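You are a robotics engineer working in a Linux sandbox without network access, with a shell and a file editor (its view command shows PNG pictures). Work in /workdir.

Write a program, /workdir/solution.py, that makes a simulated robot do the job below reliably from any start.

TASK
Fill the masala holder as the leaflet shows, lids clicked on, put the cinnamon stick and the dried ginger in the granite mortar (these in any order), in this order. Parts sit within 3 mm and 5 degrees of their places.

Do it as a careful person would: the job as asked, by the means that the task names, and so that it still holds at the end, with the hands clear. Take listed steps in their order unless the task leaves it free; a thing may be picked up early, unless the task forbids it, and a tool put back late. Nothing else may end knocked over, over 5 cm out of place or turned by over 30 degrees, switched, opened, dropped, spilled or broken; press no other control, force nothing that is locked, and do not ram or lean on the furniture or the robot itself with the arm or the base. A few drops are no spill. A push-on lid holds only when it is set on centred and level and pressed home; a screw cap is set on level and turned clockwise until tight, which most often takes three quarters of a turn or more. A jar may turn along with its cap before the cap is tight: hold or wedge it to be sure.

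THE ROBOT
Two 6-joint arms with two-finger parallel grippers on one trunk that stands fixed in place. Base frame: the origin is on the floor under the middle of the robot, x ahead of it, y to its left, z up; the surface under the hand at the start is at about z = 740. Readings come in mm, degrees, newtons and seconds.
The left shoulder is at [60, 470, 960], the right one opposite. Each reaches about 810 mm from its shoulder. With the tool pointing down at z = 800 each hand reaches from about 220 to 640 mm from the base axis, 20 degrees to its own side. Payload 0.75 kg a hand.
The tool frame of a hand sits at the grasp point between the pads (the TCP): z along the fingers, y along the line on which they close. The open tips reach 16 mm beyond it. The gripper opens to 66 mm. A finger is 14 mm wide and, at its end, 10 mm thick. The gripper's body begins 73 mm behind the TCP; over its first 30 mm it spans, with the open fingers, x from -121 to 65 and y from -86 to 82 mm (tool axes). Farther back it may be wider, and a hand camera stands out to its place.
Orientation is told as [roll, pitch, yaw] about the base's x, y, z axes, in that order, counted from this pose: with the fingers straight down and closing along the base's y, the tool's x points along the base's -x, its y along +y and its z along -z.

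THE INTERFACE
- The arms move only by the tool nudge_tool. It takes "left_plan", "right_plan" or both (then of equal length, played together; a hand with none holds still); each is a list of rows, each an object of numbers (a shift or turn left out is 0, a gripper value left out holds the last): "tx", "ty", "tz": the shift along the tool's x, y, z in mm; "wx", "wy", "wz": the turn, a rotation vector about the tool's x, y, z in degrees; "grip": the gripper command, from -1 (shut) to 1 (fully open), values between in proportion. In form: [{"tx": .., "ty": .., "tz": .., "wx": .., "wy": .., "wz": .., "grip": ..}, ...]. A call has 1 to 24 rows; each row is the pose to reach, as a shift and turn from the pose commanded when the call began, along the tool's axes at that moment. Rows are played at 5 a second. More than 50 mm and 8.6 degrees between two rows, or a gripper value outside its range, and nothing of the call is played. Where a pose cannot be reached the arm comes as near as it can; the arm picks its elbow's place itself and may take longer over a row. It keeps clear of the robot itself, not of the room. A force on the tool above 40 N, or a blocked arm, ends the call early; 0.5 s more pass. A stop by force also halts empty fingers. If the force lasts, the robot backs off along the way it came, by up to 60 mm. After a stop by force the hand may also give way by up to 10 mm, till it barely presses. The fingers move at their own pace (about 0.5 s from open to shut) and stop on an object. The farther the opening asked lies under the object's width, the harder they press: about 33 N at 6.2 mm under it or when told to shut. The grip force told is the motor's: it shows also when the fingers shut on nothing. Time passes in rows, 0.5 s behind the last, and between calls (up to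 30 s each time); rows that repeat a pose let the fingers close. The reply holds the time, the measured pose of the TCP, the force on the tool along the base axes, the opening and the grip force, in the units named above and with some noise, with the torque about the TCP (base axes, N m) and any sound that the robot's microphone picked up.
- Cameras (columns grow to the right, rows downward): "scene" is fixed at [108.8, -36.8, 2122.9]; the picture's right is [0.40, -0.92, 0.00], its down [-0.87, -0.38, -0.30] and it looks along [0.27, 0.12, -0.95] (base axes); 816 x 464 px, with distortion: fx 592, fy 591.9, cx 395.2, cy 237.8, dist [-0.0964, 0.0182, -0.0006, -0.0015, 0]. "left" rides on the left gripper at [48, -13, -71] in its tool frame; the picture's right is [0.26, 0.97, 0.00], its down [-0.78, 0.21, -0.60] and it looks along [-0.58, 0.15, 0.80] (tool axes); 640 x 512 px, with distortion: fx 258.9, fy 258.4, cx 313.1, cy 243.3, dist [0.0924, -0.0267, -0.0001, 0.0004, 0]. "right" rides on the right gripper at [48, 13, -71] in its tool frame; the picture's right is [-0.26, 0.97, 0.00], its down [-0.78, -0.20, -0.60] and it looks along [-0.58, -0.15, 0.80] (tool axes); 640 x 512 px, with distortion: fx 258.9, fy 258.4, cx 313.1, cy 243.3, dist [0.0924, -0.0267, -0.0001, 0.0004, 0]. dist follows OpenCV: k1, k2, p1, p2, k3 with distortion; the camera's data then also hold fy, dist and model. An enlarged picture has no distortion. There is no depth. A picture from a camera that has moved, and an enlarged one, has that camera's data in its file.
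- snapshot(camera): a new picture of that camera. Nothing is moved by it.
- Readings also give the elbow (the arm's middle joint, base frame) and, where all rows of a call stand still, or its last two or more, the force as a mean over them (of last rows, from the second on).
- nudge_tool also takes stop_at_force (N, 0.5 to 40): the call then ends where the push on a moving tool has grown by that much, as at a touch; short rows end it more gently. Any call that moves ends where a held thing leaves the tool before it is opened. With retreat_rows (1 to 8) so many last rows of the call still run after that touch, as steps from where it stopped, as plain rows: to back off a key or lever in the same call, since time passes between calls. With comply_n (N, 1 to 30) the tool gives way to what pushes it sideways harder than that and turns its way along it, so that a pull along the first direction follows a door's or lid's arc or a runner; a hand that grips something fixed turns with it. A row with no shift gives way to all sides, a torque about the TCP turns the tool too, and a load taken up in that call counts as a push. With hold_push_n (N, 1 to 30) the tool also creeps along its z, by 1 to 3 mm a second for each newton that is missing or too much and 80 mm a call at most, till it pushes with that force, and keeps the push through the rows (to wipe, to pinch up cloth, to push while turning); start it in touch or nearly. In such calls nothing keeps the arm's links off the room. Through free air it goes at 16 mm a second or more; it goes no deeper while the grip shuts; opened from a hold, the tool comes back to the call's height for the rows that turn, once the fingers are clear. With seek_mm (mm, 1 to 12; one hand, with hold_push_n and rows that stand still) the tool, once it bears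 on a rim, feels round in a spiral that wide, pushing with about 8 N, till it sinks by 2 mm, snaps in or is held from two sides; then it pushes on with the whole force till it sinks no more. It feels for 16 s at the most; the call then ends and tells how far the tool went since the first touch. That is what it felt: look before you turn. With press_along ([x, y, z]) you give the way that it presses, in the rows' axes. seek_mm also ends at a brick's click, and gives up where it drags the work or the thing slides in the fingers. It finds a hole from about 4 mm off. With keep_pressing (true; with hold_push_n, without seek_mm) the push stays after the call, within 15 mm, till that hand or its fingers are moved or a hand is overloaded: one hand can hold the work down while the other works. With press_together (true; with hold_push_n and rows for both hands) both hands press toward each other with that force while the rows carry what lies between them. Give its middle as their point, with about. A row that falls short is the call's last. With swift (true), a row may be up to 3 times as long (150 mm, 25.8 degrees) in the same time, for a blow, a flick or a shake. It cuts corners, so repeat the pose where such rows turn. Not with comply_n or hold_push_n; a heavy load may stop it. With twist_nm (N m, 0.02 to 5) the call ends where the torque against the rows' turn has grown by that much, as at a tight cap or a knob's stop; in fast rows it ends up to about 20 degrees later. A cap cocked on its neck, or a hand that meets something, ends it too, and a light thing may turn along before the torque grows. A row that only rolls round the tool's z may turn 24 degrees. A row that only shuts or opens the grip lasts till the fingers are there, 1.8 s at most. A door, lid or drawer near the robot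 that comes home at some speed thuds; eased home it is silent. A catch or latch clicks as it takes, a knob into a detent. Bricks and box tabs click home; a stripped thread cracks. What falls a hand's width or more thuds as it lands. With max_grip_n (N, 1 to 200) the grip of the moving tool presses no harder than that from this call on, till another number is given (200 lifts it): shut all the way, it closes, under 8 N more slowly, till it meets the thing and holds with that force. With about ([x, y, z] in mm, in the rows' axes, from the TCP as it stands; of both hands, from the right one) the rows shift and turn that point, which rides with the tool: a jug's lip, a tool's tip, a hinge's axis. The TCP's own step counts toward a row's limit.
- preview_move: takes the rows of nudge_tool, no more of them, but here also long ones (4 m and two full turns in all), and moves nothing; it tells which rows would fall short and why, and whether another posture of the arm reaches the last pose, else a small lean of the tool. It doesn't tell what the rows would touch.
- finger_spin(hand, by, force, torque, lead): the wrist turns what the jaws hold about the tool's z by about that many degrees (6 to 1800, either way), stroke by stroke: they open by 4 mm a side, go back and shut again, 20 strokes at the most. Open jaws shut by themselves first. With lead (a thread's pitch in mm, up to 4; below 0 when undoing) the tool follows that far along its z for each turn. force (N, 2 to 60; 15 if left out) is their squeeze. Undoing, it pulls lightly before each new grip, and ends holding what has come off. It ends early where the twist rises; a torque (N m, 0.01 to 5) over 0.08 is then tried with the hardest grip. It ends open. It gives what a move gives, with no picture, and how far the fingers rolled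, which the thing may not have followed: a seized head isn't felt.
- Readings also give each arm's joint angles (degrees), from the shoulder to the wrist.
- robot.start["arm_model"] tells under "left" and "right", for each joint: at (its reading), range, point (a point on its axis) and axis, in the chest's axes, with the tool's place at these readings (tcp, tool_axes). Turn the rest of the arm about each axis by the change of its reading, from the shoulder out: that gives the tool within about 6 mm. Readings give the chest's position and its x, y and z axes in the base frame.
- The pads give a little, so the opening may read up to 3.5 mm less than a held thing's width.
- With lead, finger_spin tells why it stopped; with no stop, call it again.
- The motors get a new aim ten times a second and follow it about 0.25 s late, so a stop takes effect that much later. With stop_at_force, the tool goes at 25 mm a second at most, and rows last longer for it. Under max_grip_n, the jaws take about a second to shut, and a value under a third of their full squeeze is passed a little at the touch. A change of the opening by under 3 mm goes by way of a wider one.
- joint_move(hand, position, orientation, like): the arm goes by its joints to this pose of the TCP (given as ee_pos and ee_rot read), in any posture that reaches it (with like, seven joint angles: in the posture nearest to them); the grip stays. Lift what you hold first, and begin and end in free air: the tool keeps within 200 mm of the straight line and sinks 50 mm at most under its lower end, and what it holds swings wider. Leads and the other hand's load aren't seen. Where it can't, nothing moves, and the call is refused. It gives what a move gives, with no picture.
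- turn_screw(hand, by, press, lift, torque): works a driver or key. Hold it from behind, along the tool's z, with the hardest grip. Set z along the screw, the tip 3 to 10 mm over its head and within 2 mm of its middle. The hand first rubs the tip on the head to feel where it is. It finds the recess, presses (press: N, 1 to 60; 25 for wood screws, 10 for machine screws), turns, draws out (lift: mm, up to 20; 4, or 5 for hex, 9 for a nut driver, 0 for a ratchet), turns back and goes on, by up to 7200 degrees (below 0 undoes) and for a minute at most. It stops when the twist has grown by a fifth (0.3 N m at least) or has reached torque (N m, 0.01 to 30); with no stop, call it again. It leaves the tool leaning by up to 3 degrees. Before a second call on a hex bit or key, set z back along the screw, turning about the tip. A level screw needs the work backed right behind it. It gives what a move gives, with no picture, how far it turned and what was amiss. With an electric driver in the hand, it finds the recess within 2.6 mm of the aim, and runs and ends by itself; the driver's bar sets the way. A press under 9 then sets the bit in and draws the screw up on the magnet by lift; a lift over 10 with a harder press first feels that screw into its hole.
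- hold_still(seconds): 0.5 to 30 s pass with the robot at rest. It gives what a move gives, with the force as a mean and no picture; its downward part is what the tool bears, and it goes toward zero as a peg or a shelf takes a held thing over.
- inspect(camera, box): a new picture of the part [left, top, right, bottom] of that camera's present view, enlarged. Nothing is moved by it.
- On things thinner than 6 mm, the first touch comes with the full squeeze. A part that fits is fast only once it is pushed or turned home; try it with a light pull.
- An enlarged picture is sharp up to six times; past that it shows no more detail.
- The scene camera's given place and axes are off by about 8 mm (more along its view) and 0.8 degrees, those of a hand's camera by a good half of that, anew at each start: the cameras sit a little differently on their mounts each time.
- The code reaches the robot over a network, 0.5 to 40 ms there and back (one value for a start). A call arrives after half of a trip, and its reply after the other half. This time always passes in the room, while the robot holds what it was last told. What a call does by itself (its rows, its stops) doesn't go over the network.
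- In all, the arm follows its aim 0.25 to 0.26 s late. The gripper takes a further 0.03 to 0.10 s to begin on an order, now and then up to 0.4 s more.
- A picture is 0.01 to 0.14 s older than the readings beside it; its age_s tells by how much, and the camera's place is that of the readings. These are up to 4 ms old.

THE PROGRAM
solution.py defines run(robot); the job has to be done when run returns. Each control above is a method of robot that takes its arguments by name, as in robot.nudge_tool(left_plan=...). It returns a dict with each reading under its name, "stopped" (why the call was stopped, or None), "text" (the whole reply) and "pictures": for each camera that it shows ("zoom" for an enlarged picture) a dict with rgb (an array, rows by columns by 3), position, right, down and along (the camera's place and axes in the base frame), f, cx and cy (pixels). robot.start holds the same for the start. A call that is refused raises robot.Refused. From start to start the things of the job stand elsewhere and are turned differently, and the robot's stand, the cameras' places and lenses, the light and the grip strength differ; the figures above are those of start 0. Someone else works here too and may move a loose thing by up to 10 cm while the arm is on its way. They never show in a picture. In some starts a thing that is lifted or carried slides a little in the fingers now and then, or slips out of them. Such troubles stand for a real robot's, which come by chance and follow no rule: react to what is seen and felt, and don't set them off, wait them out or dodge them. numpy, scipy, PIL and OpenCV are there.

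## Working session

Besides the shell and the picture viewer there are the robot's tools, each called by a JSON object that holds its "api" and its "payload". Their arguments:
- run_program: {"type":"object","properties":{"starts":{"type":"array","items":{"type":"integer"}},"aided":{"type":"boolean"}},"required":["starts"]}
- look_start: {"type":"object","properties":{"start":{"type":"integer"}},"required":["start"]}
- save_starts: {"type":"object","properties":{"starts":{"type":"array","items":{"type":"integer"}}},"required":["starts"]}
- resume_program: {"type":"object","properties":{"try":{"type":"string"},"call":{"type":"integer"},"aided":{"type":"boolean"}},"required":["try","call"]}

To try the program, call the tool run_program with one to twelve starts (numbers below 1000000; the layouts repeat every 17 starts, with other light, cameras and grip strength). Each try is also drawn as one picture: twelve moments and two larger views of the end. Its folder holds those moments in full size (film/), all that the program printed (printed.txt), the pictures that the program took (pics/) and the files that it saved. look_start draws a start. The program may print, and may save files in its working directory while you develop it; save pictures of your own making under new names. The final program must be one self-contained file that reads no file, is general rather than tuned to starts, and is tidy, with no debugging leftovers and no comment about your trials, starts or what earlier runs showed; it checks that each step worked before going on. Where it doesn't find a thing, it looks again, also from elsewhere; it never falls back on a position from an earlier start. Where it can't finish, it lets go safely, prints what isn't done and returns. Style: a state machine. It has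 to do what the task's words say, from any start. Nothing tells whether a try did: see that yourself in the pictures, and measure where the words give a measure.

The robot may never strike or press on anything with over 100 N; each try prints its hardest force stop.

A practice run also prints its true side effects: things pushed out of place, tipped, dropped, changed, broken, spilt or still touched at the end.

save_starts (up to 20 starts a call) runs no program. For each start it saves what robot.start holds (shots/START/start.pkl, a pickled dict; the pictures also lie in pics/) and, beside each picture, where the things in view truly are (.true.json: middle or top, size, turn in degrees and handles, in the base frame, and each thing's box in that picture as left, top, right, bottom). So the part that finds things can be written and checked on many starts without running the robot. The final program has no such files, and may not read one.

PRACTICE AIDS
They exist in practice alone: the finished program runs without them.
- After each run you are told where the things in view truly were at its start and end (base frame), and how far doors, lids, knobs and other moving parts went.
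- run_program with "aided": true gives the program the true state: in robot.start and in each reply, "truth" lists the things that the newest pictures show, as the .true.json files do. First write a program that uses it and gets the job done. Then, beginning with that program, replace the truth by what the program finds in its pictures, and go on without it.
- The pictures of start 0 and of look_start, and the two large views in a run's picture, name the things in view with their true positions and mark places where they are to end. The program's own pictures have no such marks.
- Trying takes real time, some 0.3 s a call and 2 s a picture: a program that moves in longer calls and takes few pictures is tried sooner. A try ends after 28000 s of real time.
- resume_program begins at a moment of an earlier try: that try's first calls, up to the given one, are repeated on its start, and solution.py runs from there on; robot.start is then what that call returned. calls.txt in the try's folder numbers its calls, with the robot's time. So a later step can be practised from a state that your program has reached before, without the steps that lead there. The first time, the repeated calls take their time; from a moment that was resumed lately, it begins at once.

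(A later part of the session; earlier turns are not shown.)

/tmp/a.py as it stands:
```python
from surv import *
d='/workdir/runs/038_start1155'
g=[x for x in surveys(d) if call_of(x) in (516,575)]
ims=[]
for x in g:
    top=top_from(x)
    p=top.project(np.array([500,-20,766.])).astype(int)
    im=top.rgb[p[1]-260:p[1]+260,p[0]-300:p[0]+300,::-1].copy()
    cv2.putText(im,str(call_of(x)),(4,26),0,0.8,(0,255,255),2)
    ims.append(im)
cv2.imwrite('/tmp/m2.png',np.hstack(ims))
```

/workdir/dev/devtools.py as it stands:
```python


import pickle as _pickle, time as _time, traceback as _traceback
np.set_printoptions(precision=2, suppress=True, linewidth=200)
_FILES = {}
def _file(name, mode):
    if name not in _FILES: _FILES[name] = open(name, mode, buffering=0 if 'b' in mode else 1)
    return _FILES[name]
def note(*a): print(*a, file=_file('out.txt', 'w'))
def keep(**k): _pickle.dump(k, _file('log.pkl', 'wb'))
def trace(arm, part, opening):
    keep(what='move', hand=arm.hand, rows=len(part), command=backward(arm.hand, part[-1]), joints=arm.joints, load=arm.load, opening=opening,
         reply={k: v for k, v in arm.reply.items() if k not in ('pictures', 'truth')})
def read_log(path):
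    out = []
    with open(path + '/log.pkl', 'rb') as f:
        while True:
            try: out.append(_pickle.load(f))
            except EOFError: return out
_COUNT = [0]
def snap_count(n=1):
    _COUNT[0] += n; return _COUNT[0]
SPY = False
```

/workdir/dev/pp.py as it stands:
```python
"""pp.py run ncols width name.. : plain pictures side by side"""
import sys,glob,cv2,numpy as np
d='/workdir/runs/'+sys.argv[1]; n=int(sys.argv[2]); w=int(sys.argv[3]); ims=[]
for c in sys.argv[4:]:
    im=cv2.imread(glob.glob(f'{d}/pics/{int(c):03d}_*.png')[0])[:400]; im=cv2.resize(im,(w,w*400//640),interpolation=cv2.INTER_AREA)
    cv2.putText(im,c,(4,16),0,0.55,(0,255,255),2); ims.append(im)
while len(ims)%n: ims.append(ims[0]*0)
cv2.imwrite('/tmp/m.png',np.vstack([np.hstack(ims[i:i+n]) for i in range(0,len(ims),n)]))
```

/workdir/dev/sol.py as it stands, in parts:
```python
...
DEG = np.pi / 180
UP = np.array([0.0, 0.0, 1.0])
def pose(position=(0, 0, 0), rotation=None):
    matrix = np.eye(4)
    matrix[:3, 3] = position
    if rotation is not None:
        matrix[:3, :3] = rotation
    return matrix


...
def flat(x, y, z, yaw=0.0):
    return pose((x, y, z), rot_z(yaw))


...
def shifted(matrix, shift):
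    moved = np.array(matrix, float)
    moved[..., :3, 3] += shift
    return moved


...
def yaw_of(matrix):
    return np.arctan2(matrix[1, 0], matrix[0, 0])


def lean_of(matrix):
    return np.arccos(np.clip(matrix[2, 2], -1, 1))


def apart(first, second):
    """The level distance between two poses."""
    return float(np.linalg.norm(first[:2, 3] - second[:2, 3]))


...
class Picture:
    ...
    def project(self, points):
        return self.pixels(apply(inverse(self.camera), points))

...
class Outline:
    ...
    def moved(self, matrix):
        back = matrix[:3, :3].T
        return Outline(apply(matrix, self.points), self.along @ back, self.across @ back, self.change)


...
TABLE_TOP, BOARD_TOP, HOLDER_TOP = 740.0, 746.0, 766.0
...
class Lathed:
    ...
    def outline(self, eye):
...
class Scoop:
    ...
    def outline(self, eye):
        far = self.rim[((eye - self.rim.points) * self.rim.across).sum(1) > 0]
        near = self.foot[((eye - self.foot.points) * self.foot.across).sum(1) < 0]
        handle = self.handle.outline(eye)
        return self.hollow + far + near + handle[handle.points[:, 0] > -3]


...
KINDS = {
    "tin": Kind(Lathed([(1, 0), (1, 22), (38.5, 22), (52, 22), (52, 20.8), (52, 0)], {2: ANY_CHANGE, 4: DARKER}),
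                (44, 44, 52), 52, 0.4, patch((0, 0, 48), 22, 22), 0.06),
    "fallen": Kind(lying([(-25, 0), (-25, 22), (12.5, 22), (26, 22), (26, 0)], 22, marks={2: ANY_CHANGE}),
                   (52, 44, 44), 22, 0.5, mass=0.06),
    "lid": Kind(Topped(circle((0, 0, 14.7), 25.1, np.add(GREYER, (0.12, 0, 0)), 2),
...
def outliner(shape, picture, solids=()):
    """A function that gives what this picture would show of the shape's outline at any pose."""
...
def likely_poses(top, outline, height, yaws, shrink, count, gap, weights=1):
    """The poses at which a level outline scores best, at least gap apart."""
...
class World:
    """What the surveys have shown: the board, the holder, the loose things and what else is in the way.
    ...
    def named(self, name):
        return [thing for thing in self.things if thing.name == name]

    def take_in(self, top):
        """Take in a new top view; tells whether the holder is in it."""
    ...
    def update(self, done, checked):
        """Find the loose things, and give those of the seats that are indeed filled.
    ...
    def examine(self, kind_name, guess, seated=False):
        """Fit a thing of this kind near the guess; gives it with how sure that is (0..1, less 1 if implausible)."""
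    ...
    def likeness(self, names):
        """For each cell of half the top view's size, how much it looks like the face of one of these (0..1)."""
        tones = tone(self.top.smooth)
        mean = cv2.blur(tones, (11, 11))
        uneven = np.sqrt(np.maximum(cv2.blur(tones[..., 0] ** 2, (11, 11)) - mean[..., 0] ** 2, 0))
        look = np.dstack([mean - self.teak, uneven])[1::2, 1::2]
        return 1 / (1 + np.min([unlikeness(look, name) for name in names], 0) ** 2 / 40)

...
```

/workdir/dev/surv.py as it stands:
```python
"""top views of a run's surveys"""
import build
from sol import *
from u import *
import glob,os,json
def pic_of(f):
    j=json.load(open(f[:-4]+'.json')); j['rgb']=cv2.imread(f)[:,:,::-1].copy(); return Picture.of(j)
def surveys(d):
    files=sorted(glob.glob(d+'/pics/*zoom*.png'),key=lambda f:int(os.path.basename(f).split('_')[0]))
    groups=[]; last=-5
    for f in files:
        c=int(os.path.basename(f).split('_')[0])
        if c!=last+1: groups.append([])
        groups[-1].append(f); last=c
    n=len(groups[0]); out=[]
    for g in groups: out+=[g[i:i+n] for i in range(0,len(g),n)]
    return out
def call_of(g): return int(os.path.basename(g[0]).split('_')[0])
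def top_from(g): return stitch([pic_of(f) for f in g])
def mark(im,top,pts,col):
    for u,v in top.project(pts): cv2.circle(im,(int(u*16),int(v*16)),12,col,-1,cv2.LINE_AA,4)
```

```bash
cd /workdir; cat src/50_plan.py
```

```text
# ---------------------------------------------------------------- planning grasps and ways

WIDE_OPEN = 66.0
HOLDER_GYRATION = 130.0
BOARD_TO_WALL = 710.0
CARRYING_MARGIN, RAMP = 28.0, 0.7


def box_points(low, high, spacing=18):
    axes = [np.linspace(a, b, int(np.ceil((b - a) / spacing)) + 1) for a, b in zip(low, high)]
    points = np.array(list(itertools.product(*axes)))
    return points[((points == low) | (points == high)).any(1)]


HAND_BODY = np.vstack([box_points((-32, -86, -110), (36, 82, -70), 23),
                       box_points((30, -26, -103), (65, 26, -84)),
                       box_points((-121, -30, -140), (-40, 30, -82), 30),
                       box_points((-45, -45, -230), (45, 45, -110), 45)])


def finger_points(opening):
    choices = (0, 8, 16, 24, 34, 44, 56, 70), (-1, 0, 1), (0, 1), (-1, 1)
    return np.array([(x * (6.5 + 0.3 * back), side * (opening / 2 + y * max(9, 4 + 0.45 * back)), 16 - back)
                     for back, x, y, side in itertools.product(*choices)])


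class Terrain:
    """What is in the hand's way, as upright columns: each has a place, half sizes, a ring, a radius and a top."""

    def __init__(self, world, things):
        self.world = world
        columns = [(world.holder, (170, 105), 0, 0, HOLDER_TOP - 7), (flat(0, 0, 0), (172, 700), 0, 0, 850)]
        columns += [(post, (0, 0), 0, 5, BOARD_TOP + 12) for post in world.posts]
        for thing in things:
            length, width, height = thing.kind.size
            ring = 40 if thing.name == "mortar" else 0
            top = apply(thing.pose, thing.kind.corners())[:, 2].max()
            columns.append((thing.pose @ pose(UP * height / 2), ((length - width) / 2, 0), ring,
                            width / 2 - ring + height / 2 * np.sin(lean_of(thing.pose)) * thing.kind.round, top))
        places, *rest = zip(*columns)
        self.centres = np.array([where[:2, 3] for where in places])
        self.cos, self.sin = np.array([rot_z(yaw_of(where))[:2, 0] for where in places]).T
        self.halves, self.rings, self.radii, self.tops = map(np.array, rest)

    def slimmed(self, by):
        """The same terrain for a way that needs less room beside the obstacles than above them."""
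        slim = copy.copy(self)
        slim.radii = self.radii - by
        return slim

    def beside(self, points):
        """The level distance of each point from each column."""
        x, y = np.moveaxis(points[..., None, :2] - self.centres, -1, 0)
        along = np.maximum(np.abs(x * self.cos + y * self.sin) - self.halves[:, 0], 0)
        across = np.maximum(np.abs(y * self.cos - x * self.sin) - self.halves[:, 1], 0)
        return np.abs(np.hypot(along, across) - self.rings) - self.radii

    def tops_near(self, points, radius):
        """The height of the highest obstacle within about this radius of each point."""
        return (self.tops - 2.5 * np.maximum(self.beside(points) - radius, 0)).max(-1)

    def clearance(self, points, but_holder=False):
        """How far the nearest of these points is from the nearest obstacle, beside it or above it."""
        gap = min((points[:, 2] - self.world.clutter[cells_of(points)]).min(), 60)
        low = points[points[:, 2] < self.tops.max() + gap]
        if len(low):
            gap = min(gap, np.maximum(self.beside(low), low[:, 2:] - self.tops)[:, int(but_holder):].min())
        return gap

    def hand_clearance(self, tool, fingers):
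        body = apply(tool, HAND_BODY)
        body[:, 2] -= 5
        return min(self.clearance(np.vstack([body, apply(tool, fingers)])), body[:, 2].min() - BOARD_TOP)

    def working_room(self, tool, fingers):
        """The hand's clearance, also from the wall on the left, with whatever slack is allowed."""
        to_wall = self.world.board[1, 3] + BOARD_TO_WALL - apply(tool, HAND_BODY)[:, 1].max()
        return min(self.hand_clearance(tool, fingers), to_wall) + self.world.slack


@dataclass
class Grip:
    """How a kind is held: the point between the pads, the height of the fingertips, the width there and the opening.

    A thing that is hard to reach may be held higher up, by the fingertips alone; spare tells by how much.
    A tin on its side may also be held nearly along its axis, from a little to one side, or endwise.
    """
    point: tuple
    tips: float
    width: float
    opening: float
    spare: float = 0.0
    round: bool = False
    on_its_side: bool = False

    def poses(self):
        """The tool's poses in the thing's frame, each with how much less sure it is than the plain one."""
        holds = [(tilt, 0, 0) for tilt in TILTS if tilt <= 48 and (tilt >= 0 or not self.round)]
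        holds += [(tilt, self.spare, short) for tilt in TILTS for short in (0, 4, 8, 12)
                  if self.spare and 30 + 2.5 * short <= tilt <= 56 + self.spare]
        holds = [(*hold, 0) for hold in holds]
        holds += [(tilt, 0, 0, roll) for tilt in (30, 39, 48, 56, 64, 72) for roll in (-15, 0, 15)
                  if self.on_its_side and (roll or tilt > 48)]
        (x, y, z), poses = self.point, []
        azimuths = [0] if self.round else [0, np.pi]
        for (tilt, rise, short, roll), side, azimuth in itertools.product(holds, sorted({y, -y}), azimuths):
            rotation = turn((roll * DEG, 0, 0)) @ aimed(azimuth, tilt * DEG)
            depth = 16 - (z - self.tips - rise / 2 - 6 * abs(np.sin(tilt * DEG))) / np.cos(tilt * DEG)
            position = (x - short * np.cos(azimuth), side, z + rise * (0.5 + short / 25)) - depth * rotation[:, 2]
            poses.append((pose(position, rotation), (tilt / 25) ** 2 + 3 * (rise > 0) + short ** 2 / 5 + abs(roll) / 5))
        for tilt, azimuth in itertools.product((0, 16, 30, 42, 50) * self.on_its_side, (-90, 90)):
            rotation = aimed(azimuth * DEG, tilt * DEG)
            poses.append((pose(z * UP - 22 * rotation[:, 2], rotation), (tilt / 25) ** 2 + 6))
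        return poses


TILTS = (-30, -20, -10, 0, 8, 16, 24, 30, 35, 39, 42, 45, 48, *range(50, 73, 2))
GRIPS = {
    "tin": Grip((0, 0, 35), 18, 44, 64, 16, True),
    "fallen": Grip((8, 0, 22), 12.5, 48, 66, on_its_side=True),
    "lid": Grip((0, 0, 8), 0.5, 52, 66, 4, True),
    "mortar": Grip((0, 39.7, 45), 35, 12, 26, 0, True),
    "pestle": Grip((-3, 0, 14.5), 10.5, 28, 42),
    "scoop": Grip((-22, 0, 14), 10, 26, 42),
    "cinnamon": Grip((0, 0, 7.5), 1.5, 14.5, 32, 3),
    "ginger": Grip((0, 0, 8), 1.5, 17, 34, 3),
}
UNTURNED = [np.eye(4)]
SPINS = [flat(0, 0, 0, angle) for angle in np.arange(0, 360, 10) * DEG]
TIPPED = [spin @ pose(5 * UP, rot_y(12 * DEG)) for spin in SPINS]
HOVER = 70.0


def strain(arm, tool, mass=0.0, lifting=False):
    """How awkward a tool pose, and the hover above it, are for the arm with this mass; infinite if out of reach."""
    joints = arm.model.rough_joints(tool)
    room = np.minimum(joint_room(joints), joint_room(arm.model.rough_joints(shifted(tool, HOVER * UP))))
    effort = (10 / (np.abs(room) / DEG + 3)) ** 2 + (joints[..., 3] / 1.2) ** 2 + (joints[..., 5] / 2) ** 2
    for mishap in arm.mishaps:
        near = np.linalg.norm(tool[..., :3, 3] - mishap[:3, 3], axis=-1) < 40
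        effort += 4 * (near & ((tool[..., :3, :3] * mishap[:3, :3]).sum((-1, -2)) > 1 + 2 * np.cos(12 * DEG)))
    if lifting:
        effort += np.where(overloaded(joints, mass), np.inf, 15 * overloaded(joints, 1.25 * mass))
    return np.where(room > 0, effort + 7 * overloaded(joints, mass), np.inf)


def bearing_of(arm, point):
    x, y, _ = (point - shoulder(arm.hand)).T
    return np.arctan2(y, x)


def drawn_back(arm, tool, up, back):
    """A tool pose raised and drawn toward the arm's shoulder."""
    return shifted(tool, rot_z(bearing_of(arm, tool[:3, 3])) @ (-back, 0, up))


@dataclass
class Way:
    """One way for an arm to hold a thing at a place; where is the thing's pose, turned to suit it if it may be."""
    effort: float
    arm: Arm
    grasp: np.ndarray
    doubt: float
    where: np.ndarray


def ways(arms, grasps, where, spins, terrain, opening, mass=0.0, lifting=False):
    """For each arm and each of the grasps, the easiest way to hold a thing at this pose."""
    fingers, found = finger_points(opening), []
    for arm in arms:
        bearing = bearing_of(arm, where[:3, 3])
        x, y, _ = aimed(bearing, 55 * DEG)[:, 2] @ where[:3, :3]
        turned = where @ flat(0, 0, 0, np.arctan2(y, x) * (len(spins) > 1)) @ np.array(spins)
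        tipping = np.array([15 * lean_of(spin) for spin in spins])
        for grasp, doubt in grasps:
            best = Way(np.inf, arm, grasp, doubt, where)
            tools = turned @ grasp
            camera_behind = tools[:, :3, 0] @ rot_z(bearing)[:, 0] < (-0.3 if doubt > 2.5 and len(spins) > 1 else 0.8)
            lopsided = (np.maximum(np.abs(tools[:, 2, 1]) - 0.25, 0) / 0.08) ** 2 * lifting
            efforts = np.where(camera_behind, strain(arm, tools, mass, lifting) + tipping + lopsided, np.inf)
            for index in efforts.argsort():
                if efforts[index] >= best.effort:
                    break
                clearance = terrain.working_room(tools[index], fingers) if terrain else np.inf
                effort = efforts[index] + (8 / (clearance + 1)) ** 2 if clearance > 2 else np.inf
                if effort < best.effort:
                    best.effort, best.where = effort, turned[index]
            found.append(best)
    return found


def least(options):
    return min((way.effort + way.doubt for way in options), default=np.inf)


@dataclass(eq=False)
class Seat:
    """Where a thing is to end, in the holder's frame, and how far it slides in to get there."""
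    title: str
    name: str
    pose: np.ndarray
    depth: float

    @property
    def kind_name(self):
        return "tin" if self.name in SPICES else self.name

    @property
    def spins(self):
        return SPINS if KINDS[self.kind_name].round or not self.depth else UNTURNED

    def thing(self, holder):
        return Thing(self.name, holder @ self.pose)

    def holds(self, off):
        """Whether a thing that is seen at this pose in the seat's frame is home; its top shows that best."""
        kind = KINDS[self.kind_name]
        level = lean_of(off) < 7 * DEG if kind.round else -7 < np.arcsin(off[2, 0]) / DEG < 2 and off[0, 0] > 0
        return level and np.linalg.norm(apply(off, UP * kind.pivot)[:2]) < 4.5 and off[2, 3] < 5.5


# The scoop is aimed a little toward its bowl's end: unlike the bowl, its handle could stay on the rim unfelt.
STAGES = [
    [Seat(f"{spice} tin in its well", spice, flat(*WELLS[spice], -12), 12) for spice in SPICES],
    [Seat(f"lid on the {spice} tin", "lid", flat(*WELLS[spice], 29.5), 10.5) for spice in SPICES],
    [Seat("mortar in its recess", "mortar", flat(*MORTAR_RECESS, -12), 12)],
    [Seat("pestle in its slot", "pestle", flat(*PESTLE_SLOT, -12), 9)],
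    [Seat("scoop in its slot", "scoop", flat(*SCOOP_SLOT, -12) @ flat(-0.6, 0, 0), 11)],
    [Seat(f"{name} in the mortar", name, flat(*MORTAR_RECESS, 20), 0) for name in ("cinnamon", "ginger")],
]
SEATS = list(itertools.chain(*STAGES))

# Places on the holder's top at which one arm can leave the mortar for the other.
MORTAR_STOPOVERS = [flat(x, -30, 0) for x in (-10, 20, 50)]


@dataclass
class Move:
    """One pick and one setting down; with no seat, the thing is only set down at a handier spot."""
    effort: float
    arm: Arm
    thing: Thing
    grasp: np.ndarray
    start: np.ndarray
    end: np.ndarray
    seat: Seat
    holder: np.ndarray

    @property
    def grip_point(self):
        """The point of the thing that is to lie midway between the pads."""
        return apply(self.grasp, apply(inverse(self.grasp), GRIPS[self.thing.kind_name].point) * (1, 0, 1))


@dataclass
class Pull:
    """The shut fingers dip into a hollow of the holder at one pose and draw it along to the other."""
    arm: Arm
    start: np.ndarray
    end: np.ndarray
    holder: np.ndarray


def easiest(moves):
    return min((move for move in moves if move and move.effort < np.inf), key=lambda move: move.effort, default=None)


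class Planner:
    """Chooses the next move from what is known of the world."""

    def __init__(self, arms, world, done):
        self.arms, self.world = arms, world
        self.placed = [seat.thing(world.holder) for seat in done if seat.depth]
        self.left = [seat for seat in SEATS if seat not in done]
        self.due = next((due for due in ([seat for seat in stage if seat not in done] for stage in STAGES) if due), [])

    def terrain(self, *without, more=()):
        things = (*self.world.things, *self.placed, *more)
        return Terrain(self.world, [thing for thing in things if thing not in without])

    def filled_by_then(self, thing):
        """What else may have been put into the holder when this thing's turn comes."""
        last = max(index for index, stage in enumerate(STAGES) if thing.name in [seat.name for seat in stage])
        seats = itertools.chain(*STAGES[:last + 1])
        return [seat.thing(self.world.holder) for seat in seats if seat.depth and seat in self.left]

    def picks(self, thing, terrain, where=None, spins=SPINS, lifting=True):
        grip = GRIPS[thing.kind_name]
        return ways(self.arms, grip.poses, thing.pose if where is None else where, spins if grip.round else UNTURNED,
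                    terrain, grip.opening, thing.kind.mass, lifting)

    def settings(self, seat, terrain):
        grip = GRIPS[seat.kind_name]
        return ways(self.arms, grip.poses, self.world.holder @ seat.pose, seat.spins, terrain, grip.width + 6,
                    KINDS[seat.kind_name].mass)

    def rightings(self, thing):
        """The ways to stand a fallen tin up on a free spot."""
        grasps = [(RIGHTED @ grasp, 0) for grasp, _ in GRIPS["fallen"].poses]
        options = [ways(self.arms, grasps, spot, SPINS[::2] + TIPPED[::2], self.terrain(thing), GRIPS["fallen"].opening)
                   for spot in self.free_spots(replace(thing, fallen=False))[::2]]
        best = [min(each, key=lambda way: way.effort) for each in zip(*options)]
        return [replace(way, where=way.where @ RIGHTED) for way in best]

    def landing(self, arm, held, places, spins):
        """The easiest way to set a thing down at one of these places as it is held; or None."""
        options = [way for where in places
                   for way in ways([arm], [(inverse(held.pose), 0)], where, spins, self.terrain(), arm.opening + 6)]
        return min((way for way in options if way.effort < np.inf), key=lambda way: way.effort, default=None)

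    def joined(self, thing, picks, settings, seat):
        return easiest(Move(pick.effort + put.effort + pick.doubt, pick.arm, thing, pick.grasp, pick.where, put.where,
                            seat, self.world.holder) for pick, put in zip(picks, settings))

    def free_spots(self, thing, unwanted=lambda where: False):
        """Poses on the board, between the arms, at which the thing would stand in full view and clear of all else."""
        terrain, spots = self.terrain(thing), []
        half_x, half_y = np.array(BOARD_SIZE) / 2 - thing.kind.size[0] / 2 - 8
        for x, y in itertools.product(np.linspace(-half_x, half_x, 38), np.linspace(-half_y, half_y, 15)):
            where = self.world.board @ flat(x, y, 0)
            gap = terrain.clearance(where[None, :3, 3]) - thing.kind.size[0] / 2
            in_view = self.world.room_in_view[cells_of(where[:3, 3])] > thing.kind.size[0] / 2 + 25
            if gap > 10 and in_view and not unwanted(where):
                spots.append((abs(where[1, 3]) / 20 + where[0, 3] / 20 - min(gap, 25), where))
        chosen = []
        for _, where in sorted(spots, key=lambda each: each[0]):
            if len(chosen) < 12 and all(apart(where, other) > 50 for other in chosen):
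                chosen.append(where)
        yaws = [0] if thing.kind.round else np.arange(0, 360, 30) * DEG
        return [where @ flat(0, 0, 0, yaw) for where in chosen for yaw in yaws]

    def aside(self, thing, settings=None, unwanted=lambda where: False, more_spots=()):
        """The move to a free spot from which the thing will be easiest to take to its seat; the effort is of both."""
        picks = self.picks(thing, self.terrain(thing))
        if least(picks) == np.inf:
            return None
        steep = min(picks, key=lambda way: way.effort + way.doubt).grasp[2, 0] < -0.65 and thing.kind.round
        if settings is None:
            seat = next(seat for seat in self.left + SEATS if seat.name == thing.name)
            settings = self.rightings(thing) if thing.fallen else self.settings(seat, self.terrain(*self.world.things))
        terrain, moves = self.terrain(thing, more=self.filled_by_then(thing)), []
        for spot in (*self.free_spots(thing, unwanted), *more_spots):
            there = puts = self.picks(thing, terrain, spot)
            if steep or thing.name == "mortar":
                puts = self.picks(thing, terrain, spot, SPINS + TIPPED * bool(steep), lifting=False)
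            first = self.joined(thing, picks, puts, None)
            second = self.joined(thing, there, settings, None)
            if first:
                first.effort += 3 + (second.effort if second else 100)
                moves.append(first)
        return easiest(moves)

    def delivery(self, things, seat):
        """The move of one of these things to the seat, or toward it where that is much easier."""
        fallen = things[0].fallen
        settings = self.rightings(things[0]) if fallen else self.settings(seat, self.terrain(*things))
        picks = {thing: self.picks(thing, self.terrain(thing)) for thing in things}
        direct = easiest(self.joined(thing, picks[thing], settings, None if fallen else seat) for thing in things)
        if least(settings) == np.inf or direct and direct.effort < 7:
            return direct
        stopovers = [self.world.holder @ where for where in MORTAR_STOPOVERS if seat.name == "mortar"]
        detour = self.aside(min(things, key=lambda each: least(picks[each])), settings, more_spots=stopovers)
        return easiest([direct, detour if detour and detour.effort < 100 else None])

    def unblocking(self, thing):
        """The move that takes away a neighbour which hampers the grasp of this thing."""
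        hampered = least(self.picks(thing, self.terrain(thing)))
        near = [other for other in self.world.things if other is not thing and apart(other.pose, thing.pose) < 170]
        near.sort(key=lambda other: apart(other.pose, thing.pose))
        for count, other in enumerate(near * int(hampered > 10), 1):
            if least(self.picks(thing, self.terrain(thing, *near[:count]))) < hampered - 8:
                move = self.aside(other, unwanted=lambda where: apart(where, thing.pose) < 150)
                if move:
                    return move
        return None

    def urgent(self, thing):
        """Whether a thing lies on the holder, or so close behind it that the filled holder would be in the way."""
        if not within(self.world.holder, HOLDER_SIZE, thing.pose[:3, 3], -130):
            return False
        now, then = (least(self.picks(thing, self.terrain(*self.world.things, more=more)))
                     for more in ((), self.filled_by_then(thing)))
        return within(self.world.holder, HOLDER_SIZE, thing.pose[:3, 3]) or then > now + 4

    def room_for(self, pull):
        """A move that takes a thing out of the holder's way, or None."""
        def crowds(where):
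            return within(pull.holder, HOLDER_SIZE, where[:3, 3], -55)

        things = [thing for thing in self.world.things if crowds(thing.pose) and thing.name != "pestle"]
        return next(filter(None, (self.aside(thing, unwanted=crowds) for thing in things)), None)

    def next_move(self):
        """Urgent things go first; then the seats that are hardest to reach, since the nearer ones would screen them."""
        seats = sorted(self.due, key=lambda seat: -least(self.settings(seat, None)))
        for thing in filter(self.urgent, self.world.things):
            seat = next((seat for seat in seats if seat.name == thing.name), None)
            move = self.unblocking(thing) or seat and self.delivery([thing], seat) or self.aside(thing)
            if move:
                return move
        hampered = []
        for seat in seats:
            things = self.world.named(seat.name)
            move = things and self.delivery(things, seat)
            if move and least(self.picks(move.thing, self.terrain(move.thing))) < 10:
                return move
            hampered.append((things, move or None))
        for things, _ in hampered:
            for move in filter(None, map(self.unblocking, things)):
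                return move
        return easiest(move for _, move in hampered)

    def awkwardness(self, holder):
        """How far beyond comfort the seats that are left would lie with the holder at this pose."""
        world, total = copy.copy(self.world), 0.0
        world.holder = holder
        for seat in (seat for seat in self.left if seat.depth):
            where, grip, efforts = holder @ seat.pose, GRIPS[seat.kind_name], []
            before = [other.thing(holder) for other in SEATS[:SEATS.index(seat)] if other.name != "lid"]
            terrain = None if grip.round else Terrain(world, before)
            for arm in self.arms:
                spin = flat(0, 0, 0, (bearing_of(arm, where[:3, 3]) - yaw_of(where)) * grip.round)
                efforts.append(least(ways([arm], grip.poses, where, [spin], terrain, grip.width + 6)))
            total += np.clip(min(efforts) - 8, 0, 30) + min(*efforts, 8) / 8
        return total

    def pull(self):
        """A pull that brings the seats within easy reach and leaves the holder near its first place; or None."""
        world, terrain = self.world, Terrain(self.world, [])
        best, chosen = self.awkwardness(world.holder) - 5, None
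        edge = rectangle(np.zeros(3), *HOLDER_SIZE, spacing=12).points - 18 * UP

        def strayed(holder):
            turned = abs(yaw_of(inverse(world.first_holder) @ holder))
            return max(apart(holder, world.first_holder) / 44, turned / (20 * DEG))

        hollows = [(seat.pose[:3, 3] * [1, 1, 0], 35.5 if seat.name == "mortar" else 23.5)
                   for seat in self.left if seat.kind_name in ("tin", "mortar") and best > 4]
        for (centre, radius), angle in itertools.product(hollows, np.arange(0, 360, 12) * DEG):
            way, holder, length = rot_z(angle)[:, 0], world.holder, 0
            while length < 57 and way @ holder[:3, :3] @ centre > 0:
                ahead = dragged(holder, centre, way * 3)
                too_far = strayed(ahead) > max(strayed(holder), 1)
                if too_far or terrain.clearance(apply(ahead, edge), but_holder=True) < 15:
                    break
                holder, length = ahead, length + 3
            if length > 8 and (score := self.awkwardness(holder)) < best:
                if dip := self.dip(apply(world.holder, centre), way, radius, length):
                    best, chosen = score, Pull(*dip, holder)
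        return chosen

    def dip(self, centre, way, radius, length):
        """The easiest arm and its two poses for a pull by this length with the fingers in the hollow at this centre."""
        options, terrain = [(np.inf, None)], self.terrain()
        for arm, tilt in itertools.product(self.arms, (0, 10, 20)):
            rotation = aimed(bearing_of(arm, centre), tilt * DEG)
            start = pose(centre - 11 * UP - 16 * rotation[:, 2], rotation)
            end = shifted(start, way * (length + radius - np.abs(way @ rotation[:, :2]) @ (6.8, 7)))
            if all(terrain.hand_clearance(shifted(tool, 11 * UP), finger_points(0)) > 3 for tool in (start, end)):
                options.append((strain(arm, start) + strain(arm, end) + tilt / 10, (arm, start, end)))
        return min(options, key=lambda each: each[0])[1]


def dragged(holder, point, shift):
    """Where the holder slides to when a point of it is drawn a little way."""
    lever = holder[:3, :3] @ point
    swing = np.cross(lever, shift)[2] / (HOLDER_GYRATION ** 2 + lever @ lever)
    return pose(holder[:3, 3] + shift - swing * np.cross(UP, lever), rot_z(swing) @ holder[:3, :3])


def ramped(heights, lengths, slope):
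    """The least heights above the given ones that change by no more than a slope along ways with these lengths."""
    run = slope * lengths.cumsum(-1)
    return np.maximum(np.maximum.accumulate(heights + run, -1) - run,
                      np.maximum.accumulate((heights - run)[..., ::-1], -1)[..., ::-1] + run)


def step_lengths(points):
    return np.linalg.norm(np.diff(points[..., :2], axis=-2, prepend=points[..., :1, :2]), axis=-1)


def bent(arm, poses, held, terrain):
    """The same way, bent so that what slips out falls least far, and neither near the table's edge nor out of reach."""
    parts, world = np.linspace(0, 1, len(poses)), terrain.world
    bulges = 3 * parts * (1 - parts) * np.array([1 - parts, parts])
    pulls = np.array(list(itertools.product(*[(-260, -160, -80, 0, 80, 160, 260)] * 4))).reshape(-1, 2, 2)
    plain = np.array(poses) @ held.pose
    feet = plain[:, :3, 3] + bulges.T @ pulls @ np.eye(2, 3)

    surface, lengths = world.surface(feet), step_lengths(feet)
    tops = np.maximum(terrain.tops_near(feet, held.kind.size[0] / 2 + CARRYING_MARGIN), surface)
    heights = ramped(tops + CARRYING_MARGIN, lengths, RAMP)
    to_edge = apply(inverse(world.board), feet)[..., 1] + BOARD_SIZE[1] / 2
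    reach = np.linalg.norm((feet - shoulder(arm.hand))[..., :2], axis=-1)
    loss = 1 + (np.maximum(100 - to_edge, 0) / 50) ** 2 + (np.maximum(reach - 540, 0) / 80) ** 2
    costs = (lengths * (1 + loss * ((heights - surface) / CARRYING_MARGIN) ** 2.5)).sum(1)

    def joints(way, rises=0.0):
        return arm.model.rough_joints(shifted(way, np.outer(rises, UP)) @ inverse(held.pose))

    ends = joints(plain[[0, -1]])
    least_wrist, least_room = min(*ends[:, 4], 18 * DEG), min(*joint_room(ends), 4 * DEG) - DEG
    for index in costs.argsort()[:60]:
        places, bearings = feet[index], bearing_of(arm, feet[index])
        swings, rises = bearings - bearing_of(arm, plain[:, :3, 3]), np.maximum(heights[index] - places[:, 2], 0)
        way = np.array([pose(at, rot_z(swing) @ where[:3, :3]) for at, swing, where in zip(places, swings, plain)])
        # Where the wrist would come near straight, the hand dips a little.
        dips = np.maximum(least_wrist - joints(way, rises)[:, 4], 0)
        for where, bearing, dip in zip(way, bearings, dips):
            where[:3, :3] = turn(rot_z(bearing)[:, 1] * dip) @ where[:3, :3]
        if dips.max() < 12 * DEG and joint_room(joints(way, rises)).min() > least_room:
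            note('    bent', pulls[index].ravel(), 'dip %.0f' % (dips.max() / DEG), 'cost %.0f plain %.0f' % (costs[index], costs[len(costs) // 2]))  #DEV
            return way @ inverse(held.pose)
    return poses


def route(arm, goal, terrain, held=None):
    """Legs of tool poses that lead up, across and down to a goal, no higher than need be.

    held is the thing in the hand, with its pose in the tool's frame; it is kept as level as it is at both ends.
    """
    start = arm.tool
    first, last = arm.model.joints(start), arm.model.joints(goal)
    swings = np.abs(last - first)
    count = 3 + int(swings[:3].max() / (1.5 * DEG) + swings.max() / (8 * DEG))
    may_tumble = held is not None and held.name != "mortar"
    parts = np.linspace(0, 1, 3 * count if may_tumble else count)
    across = [arm.model.tool(first + part * (last - first)) for part in parts]
    for part, where in zip(parts, across):
        where[2, 3] = start[2, 3] + part * (goal[2, 3] - start[2, 3])
        if held is not None:
            upward = unit(start[2, :3] + part * (goal[2, :3] - start[2, :3]))
            where[:3, :3] = turn(np.cross(where[:3, :3] @ upward, UP)) @ where[:3, :3]
    points, margin, slope = finger_points(WIDE_OPEN), 22, 0
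    if held is not None:
        bulk = [apply(held.pose, held.kind.corners() * (part, part, 1)) for part in (0, 0.5, 1)]
        points, margin = np.vstack([finger_points(arm.opening), *bulk]), CARRYING_MARGIN
    if may_tumble:
        terrain = terrain.slimmed(CARRYING_MARGIN - 16)
        across, slope = bent(arm, across, held, terrain), RAMP

    def shortfall(where):
        low = apply(where, points)
        return margin - min(terrain.hand_clearance(where, points), (low[:, 2] - terrain.world.surface(low)).min())

    def needed_height(where):
        rise = 0.0
        while (more := shortfall(shifted(where, UP * rise))) >= 0 and where[2, 3] + rise < 1100:
            rise += np.clip(more, 4, 12)
        return where[2, 3] + rise if rise else 0

    needed = np.array([needed_height(where) for where in across])
    heights = ramped(needed, step_lengths(np.array(across)[:, :3, 3]), slope)
    across = [shifted(where, UP * max(height - where[2, 3], 0)) for where, height in zip(across, heights)]
    legs = [[between(start, across[0], part) for part in np.linspace(0, 1, 6)], across,
            [between(across[-1], goal, part) for part in np.linspace(0, 1, 6)]]
    return [leg for leg in legs if np.abs(as_step(inverse(leg[0]) @ leg[-1]) / spread(1, 0.5)).max() > 1]
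```

```bash
cd /workdir; cat py; cat dev/build.py; ./py /tmp/a.py; echo rc $?; df -h /tmp /workdir; cmp solution.py dev/final_038.py
```

```text
#!/bin/bash
rm -f /tmp/m.png /tmp/m2.png
PYTHONPATH=$PYTHONPATH:/workdir/dev exec python "$@"
"""build.py [extra.py] -> dev/sol.py (with dev lines); with an argument also writes solution.py; 'final' strips the dev lines"""
import glob,sys,os
src=''.join(open(f).read() for f in sorted(glob.glob('/workdir/src/*.py')))
dev=open('/workdir/dev/devtools.py').read()
tmp='/workdir/dev/sol.%d'%os.getpid()
with open(tmp,'w') as f: f.write(src+dev)
os.replace(tmp,'/workdir/dev/sol.py')
if __name__=='__main__':
    if sys.argv[1]=='final':
        out=''.join(l for l in src.splitlines(True) if not l.rstrip().endswith('#DEV'))
    elif sys.argv[1]=='dev': out=src+dev
    else: out=src+dev+open(sys.argv[1]).read()
    compile(out,'solution.py','exec'); open('/workdir/solution.py','w').write(out); print(len(out.splitlines()),'lines')
rc 0
Filesystem      Size  Used Avail Use% Mounted on
/dev/vda        252G   18G   64G  23% /
/dev/vda        252G   18G   64G  23% /
```

View /tmp/m.png

```text
The path /tmp/m.png does not exist. Please provide a valid path.
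```

```bash
cd /workdir; cp /tmp/m2.png /tmp/s.png; ./py dev/pp.py 038_start1155 2 600 532 534 544 573
```

```text
(no output)
```

View /tmp/s.png

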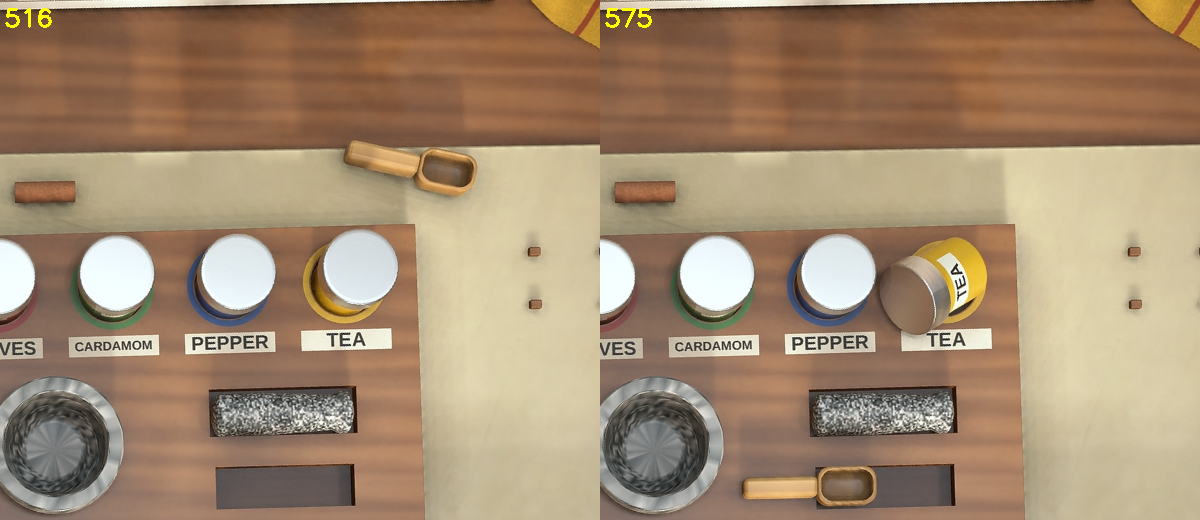

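View /tmp/m.png

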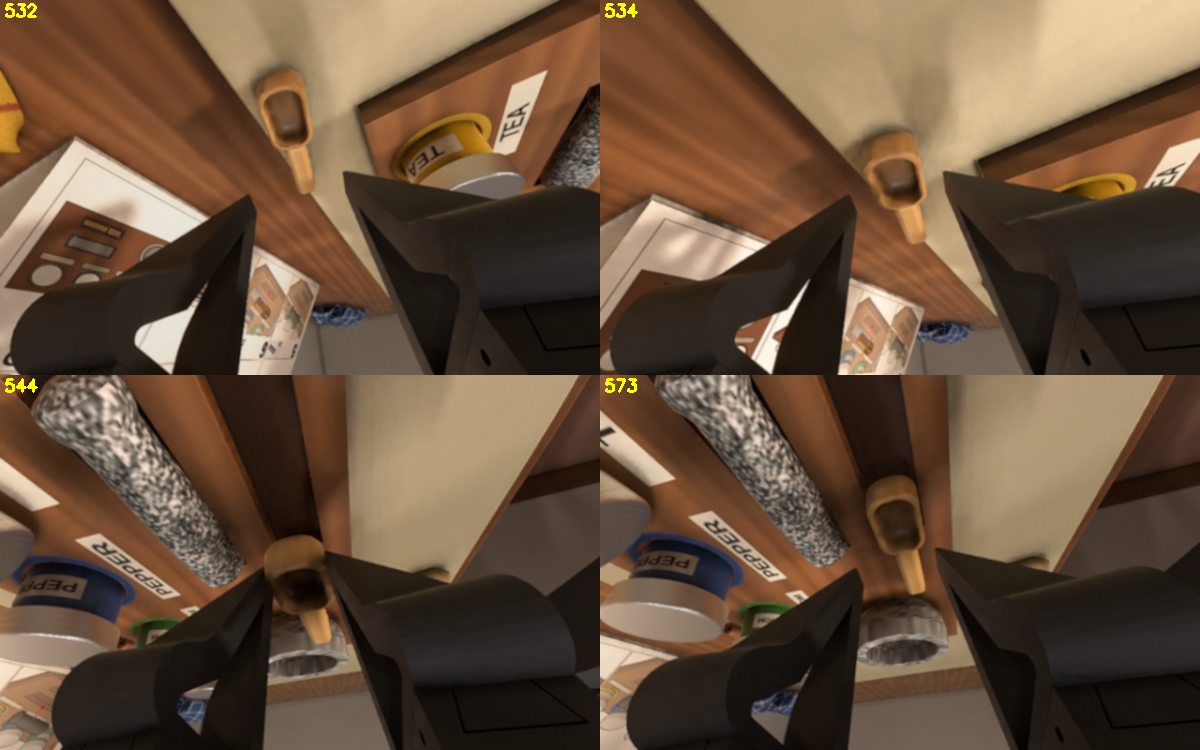

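```bash
cd /workdir; cat src/45_sight.py; grep -n -i "scoop" src/20_things.py
```

```text
# ---------------------------------------------------------------- what a hand's camera sees


class Sight:
    """One picture from a hand's camera, in which the holder and the things can be located."""

    def __init__(self, arm, things, held=None):
        self.picture = arm.picture()
        self.tool, self.opening = arm.tool, arm.opening
        self.things = [thing for thing in things if apart(thing.pose, self.tool) < 260]
        self.held = held
        keep(what='sight', picture=(self.picture.focal, self.picture.centre, self.picture.camera, self.picture.distortion), tool=self.tool, opening=self.opening, hand=arm.hand, joints=arm.joints, things=[(t.name, t.pose.copy()) for t in self.things], held=held and (held.name, held.pose.copy()), number=snap_count())  #DEV

    def solids(self, without=None):
        solids = [(thing.kind.shape, thing.pose) for thing in self.things if thing is not without]
        if self.held is not None and self.held is not without:
            solids.append((self.held.kind.shape, self.tool @ self.held.pose))
        return solids + [(Fingers(self.opening), self.tool)]

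    def fingertips(self):
        """The point between the fingertips in the camera's frame, or None."""
        ranges = [np.arange(-14, 15, 2)] * 3 + [[0]] * 3
        fit = search_outline(self.picture, Fingers(self.opening).outline().moved, self.tool, self.tool, spread(6, 0.45),
                             ranges, 4, 4)
        note('    fingers', as_step(inverse(self.tool) @ fit.pose) / spread(1, 1), 'support %.2f %d' % (fit.support, fit.count))  #DEV
        return apply(inverse(self.picture.camera) @ fit.pose, FINGERTIPS) if fit.support > 0.75 else None

    def holder(self, guess, sigma, reach=0, swing=0):
        """Fit the holder; with a reach (mm) and a swing (degrees) it is first searched for that widely."""
        eye = self.picture.camera[:3, 3]
        edge = HOLDER_EDGE.moved(guess)
        near = HOLDER_OUTLINE.moved(guess) + edge[((eye - edge.points) * edge.across).sum(1) > 10]
        near = near[np.linalg.norm(near.points - eye, axis=1) < 6 * (eye[2] - HOLDER_TOP)]
        visible = unhidden(near, eye, self.solids()).moved(inverse(guess))
        frame = pose(guess[:3, 3])
        if not reach:
            return fit_outline(self.picture, visible.moved, guess, frame, sigma)
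        shifts = np.arange(-reach, reach + 1, 3 + reach // 30)
        ranges = [shifts, shifts, np.linspace(-0.4, 0.4, 1 + 2 * (reach // 15)) * reach * (reach >= 15), [0], [0],
                  np.arange(-swing, swing + 0.1, 2) * DEG]
        return search_outline(self.picture, visible.moved, guess, frame, sigma, ranges, 4, 4)

    def thing(self, thing, guess, sigma, reach=0):
        """Fit a thing that lies about; with a reach (mm) it is first searched for that widely."""
        picture = self.picture.halved() if thing.kind.close_up else self.picture
        outline_at = outliner(thing.kind.near, picture, self.solids(thing))
        frame = pose(apply(guess, UP * thing.kind.pivot))
        if not reach:
            return fit_outline(picture, outline_at, guess, frame, sigma)
        shifts = np.arange(-reach, reach + 0.1, 1.5)
        heights = [-8, 0, 8] if sigma[2] > 4 else [0]
        turns = [np.arange(-4, 5) * each / 2 if each > 10 * DEG else [-each, 0, each] if each > 2 * DEG else [0]
                 for each in sigma[3:]]
        ranges = [shifts, shifts, heights, *turns]
        return search_outline(picture, outline_at, guess, frame, sigma, ranges, 3, len(heights) + 2)

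    def either_way(self, thing, guess, sigma, reach):
        """The same, but the pestle, whose ends look much alike, is also tried the other way round."""
        yaws = (0, np.pi) if thing.name == "pestle" else (0,)
        fits = [self.thing(thing, guess @ flat(0, 0, 0, yaw), sigma, reach) for yaw in yaws]
        note('      either way', *['%.2f' % fit.strength for fit in fits]) if len(fits) > 1 else None  #DEV
        return fits[-1] if fits[-1].strength > 1.12 * fits[0].strength else fits[0]

    def in_seat(self, thing, seat):
        """Fit a thing that has been put at this pose.

        The slot's rim would mislead a fit of the pestle's height; if it lay on the rim, its ends would be seen off.
        """
        if thing.name == "pestle":
            return self.either_way(thing, seat, spread((4, 2, 0.01), (0.01, 0.01, 2)), 9)
        return self.thing(thing, seat, spread(4, (4, 4, 0.01 if thing.kind.round else 4)), 3)

    def in_hand(self, point):
        """Fit the held thing, which can slide between the pads and turn about the held point; in the tool's frame."""
        picture = self.picture.halved()
        outline_at = outliner(self.held.kind.near, picture, self.solids(self.held)[-1:])
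        frame, guess = self.tool @ pose(apply(self.held.pose, point)), self.tool @ self.held.pose
        sigma = spread((1.5, 0.8, 1.5), (1.2, 2.5, 1))
        best = fit_outline(picture, outline_at, guess, frame, sigma, reaches=(4, 3, 2, 2))
        for reach, swing in ((7.5, 12), (24, 68)):
            sigma = spread((reach / 2, 1, reach / 2), (1.5, 0.6 * swing, 1))
            shifts = np.arange(-reach, reach + 0.1, 1.5)
            ranges = [shifts, [0], shifts, [0], np.arange(-swing, swing + 1, 4) * DEG, [0]]
            fit = search_outline(picture, outline_at, guess, frame, sigma, ranges)
            clearer = fit.strength * fit.visible > 1.25 * best.strength * best.visible
            if clearer and fit.count > 40 and fit.support > 0.6:
                note('      wider', reach, '%.2f %d from %.2f %d' % (fit.support, fit.count, best.support, best.count))  #DEV
                best = fit
        best.pose = inverse(self.tool) @ best.pose
        return best


LOOKOUT = np.array([260.0, 240.0, 1260.0])
ABOVE_FINGERS = [[left, 0, left + 220, 160] for left in (0, 210, 420)]


def lookouts(arm):
    """Tool poses from which the hand's camera, always at one high point, sees the work area strip by strip."""
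    for pitch in (31, 52, 72):
        rotation = turn((-12 * DEG * arm.side, 0, 0)) @ rot_y(-pitch * DEG) @ rot_z(np.pi) @ LOOKING_DOWN
        yield pose(LOOKOUT * (1, arm.side, 1), rotation) @ inverse(arm.model.mount)


def viewpoints(arm, terrain):
    """Tool poses from which the hand's camera sees the holder; each differs most from those before it."""
    holder, poses = terrain.world.holder[:3, 3], []
    toward = unit((holder - shoulder(arm.hand)) * [1, 1, 0])
    bearing = np.arctan2(toward[1], toward[0])
    choices = (-40, 0, 40), (-5, 10, 25), (-75, -35, 0, 35, 75), (175, 230, 290)
    for azimuth, tilt, roll, distance in itertools.product(*choices):
        camera = pose(rotation=aimed(bearing + azimuth * DEG, tilt * DEG, roll * DEG)) @ arm.model.mount
        camera[:3, 3] = holder - 35 * toward - distance * camera[:3, 2]
        tool = camera @ inverse(arm.model.mount)
        easy = camera[2, 2] < -0.55 and strain(arm, tool) < 2.5
        if easy and terrain.hand_clearance(tool, finger_points(WIDE_OPEN)) > 45:
            poses.append(tool)
    poses.sort(key=lambda tool: strain(arm, tool))
    joints = np.array([arm.model.rough_joints(tool) for tool in poses])
    gaps = np.full(len(poses), np.inf)
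    for _ in poses:
        index = gaps.argmax()
        yield poses[index]
        gaps = np.minimum(gaps, np.linalg.norm((joints - joints[index]) * [2, 1.5, 1, 1, 1, 0.7], axis=1))
12:MORTAR_RECESS, PESTLE_SLOT, SCOOP_SLOT = (-85, -46), (75, -22), (75, -74)
19:    slots = [(PESTLE_SLOT, (50.5, 16.2)), (SCOOP_SLOT, (47.5, 14.5))]
26:               + rectangle((*SCOOP_SLOT, 0), 95, 29, DARKER, 4))
83:class Scoop:
84:    """The scoop stands on z = 0 with its bowl toward -x."""
176:    "scoop": Kind(Scoop(), (90, 26, 18), 14, 0.5, patch((20, 0, 17), 40, 8)),
192:    "scoop": ((0.36, -0.25, 0.01, 0.06), (0.15, 0.20, 0.13, 0.05)),
```

```bash
cd /workdir; cat > /tmp/a.py <<'E'
from surv import *
d='/workdir/runs/038_start1155'
gs=[x for x in surveys(d) if len(x)==14]
w=World()
for i,x in enumerate(gs[:2]):
    top=top_from(x)
    w.take_in(top); w.update([],set())
    for t in w.named('scoop'): print(call_of(x),t.pose[:3,3],yaw_of(t.pose)/DEG, lean_of(t.pose)/DEG)
kind=KINDS['scoop']
print(kind.size,kind.pivot,kind.least_support)
template = kind.shape.outline(UP * 1e5).moved(pose(-UP * kind.pivot))
template = template[::1 + len(template.points) // 60]
ims=[]
for x in (gs[0],gs[1],[g for g in gs if call_of(g)==516][0]):
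    top=top_from(x); w.take_in(top)
    print(call_of(x))
    p=top.project(np.array([590,-90,766.])).astype(int)
    im=top.rgb[:,:,::-1].copy()
    n=0
    for guess in likely_poses(w.top, template, BOARD_TOP + kind.pivot, np.arange(0,360,7.5)*DEG, 2, 18, 14, w.likeness(['scoop'])):
        t,sure=w.examine('scoop',shifted(guess,-UP*kind.pivot))
        if apart(t.pose,flat(590,-90,0))<90:
            print('  ',guess[:2,3],yaw_of(guess)/DEG,'->',t.pose[:3,3],yaw_of(t.pose)/DEG,sure)
            if sure>0.2:
                mark(im,top,outliner(kind.shape,top)(t.pose).points,[(0,0,255),(0,255,0),(255,0,0)][n%3]); n+=1
    ims.append(cv2.resize(im[p[1]-90:p[1]+90,p[0]-150:p[0]+150],None,fx=1.4,fy=1.4))
cv2.imwrite('/tmp/m.png',np.hstack(ims))
E
./py /tmp/a.py
```

```text
9 [584.96 -89.24 746.  ] 77.16495211693304 8.537736462515939e-07
77 [584.97 -89.24 746.  ] 77.13489755525069 8.537736462515939e-07
(90, 26, 18) 14 0.5
9
   [585.06 -89.3 ] 74.9999982305801 -> [584.96 -89.24 746.  ] 77.16495211693304 0.5694305496077281
   [ 575.2  -140.38] -97.50001170606542 -> [ 574.28 -138.12  746.  ] -101.77740054444047 0.5179067567153273
   [589.36 -36.76] 90.00000250447806 -> [588.02 -34.52 746.  ] 90.28191327159634 -0.7875466215552487
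77
   [585.06 -89.3 ] 74.9999982305801 -> [584.97 -89.24 746.  ] 77.13145097963162 0.5705043634090315
   [ 577.98 -140.39] -89.99999931675467 -> [ 574.53 -138.21  746.  ] -100.95094976020332 0.514580505422027
   [589.36 -36.76] 90.00000250447806 -> [588.08 -34.85 746.  ] 90.41743107742474 -0.8383597304894294
   [ 564.09 -134.8 ] -112.50000948598516 -> [ 562.39 -134.11  746.  ] -118.52176074206879 -0.8276248815257888
516
   [585.06 -89.3 ] 74.9999982305801 -> [584.97 -89.24 746.  ] 77.16065496619422 0.5093862997258098
   [ 575.2  -140.38] -97.50001170606542 -> [ 574.3 -138.1  746. ] -101.73956509177728 0.5300421041592756
```

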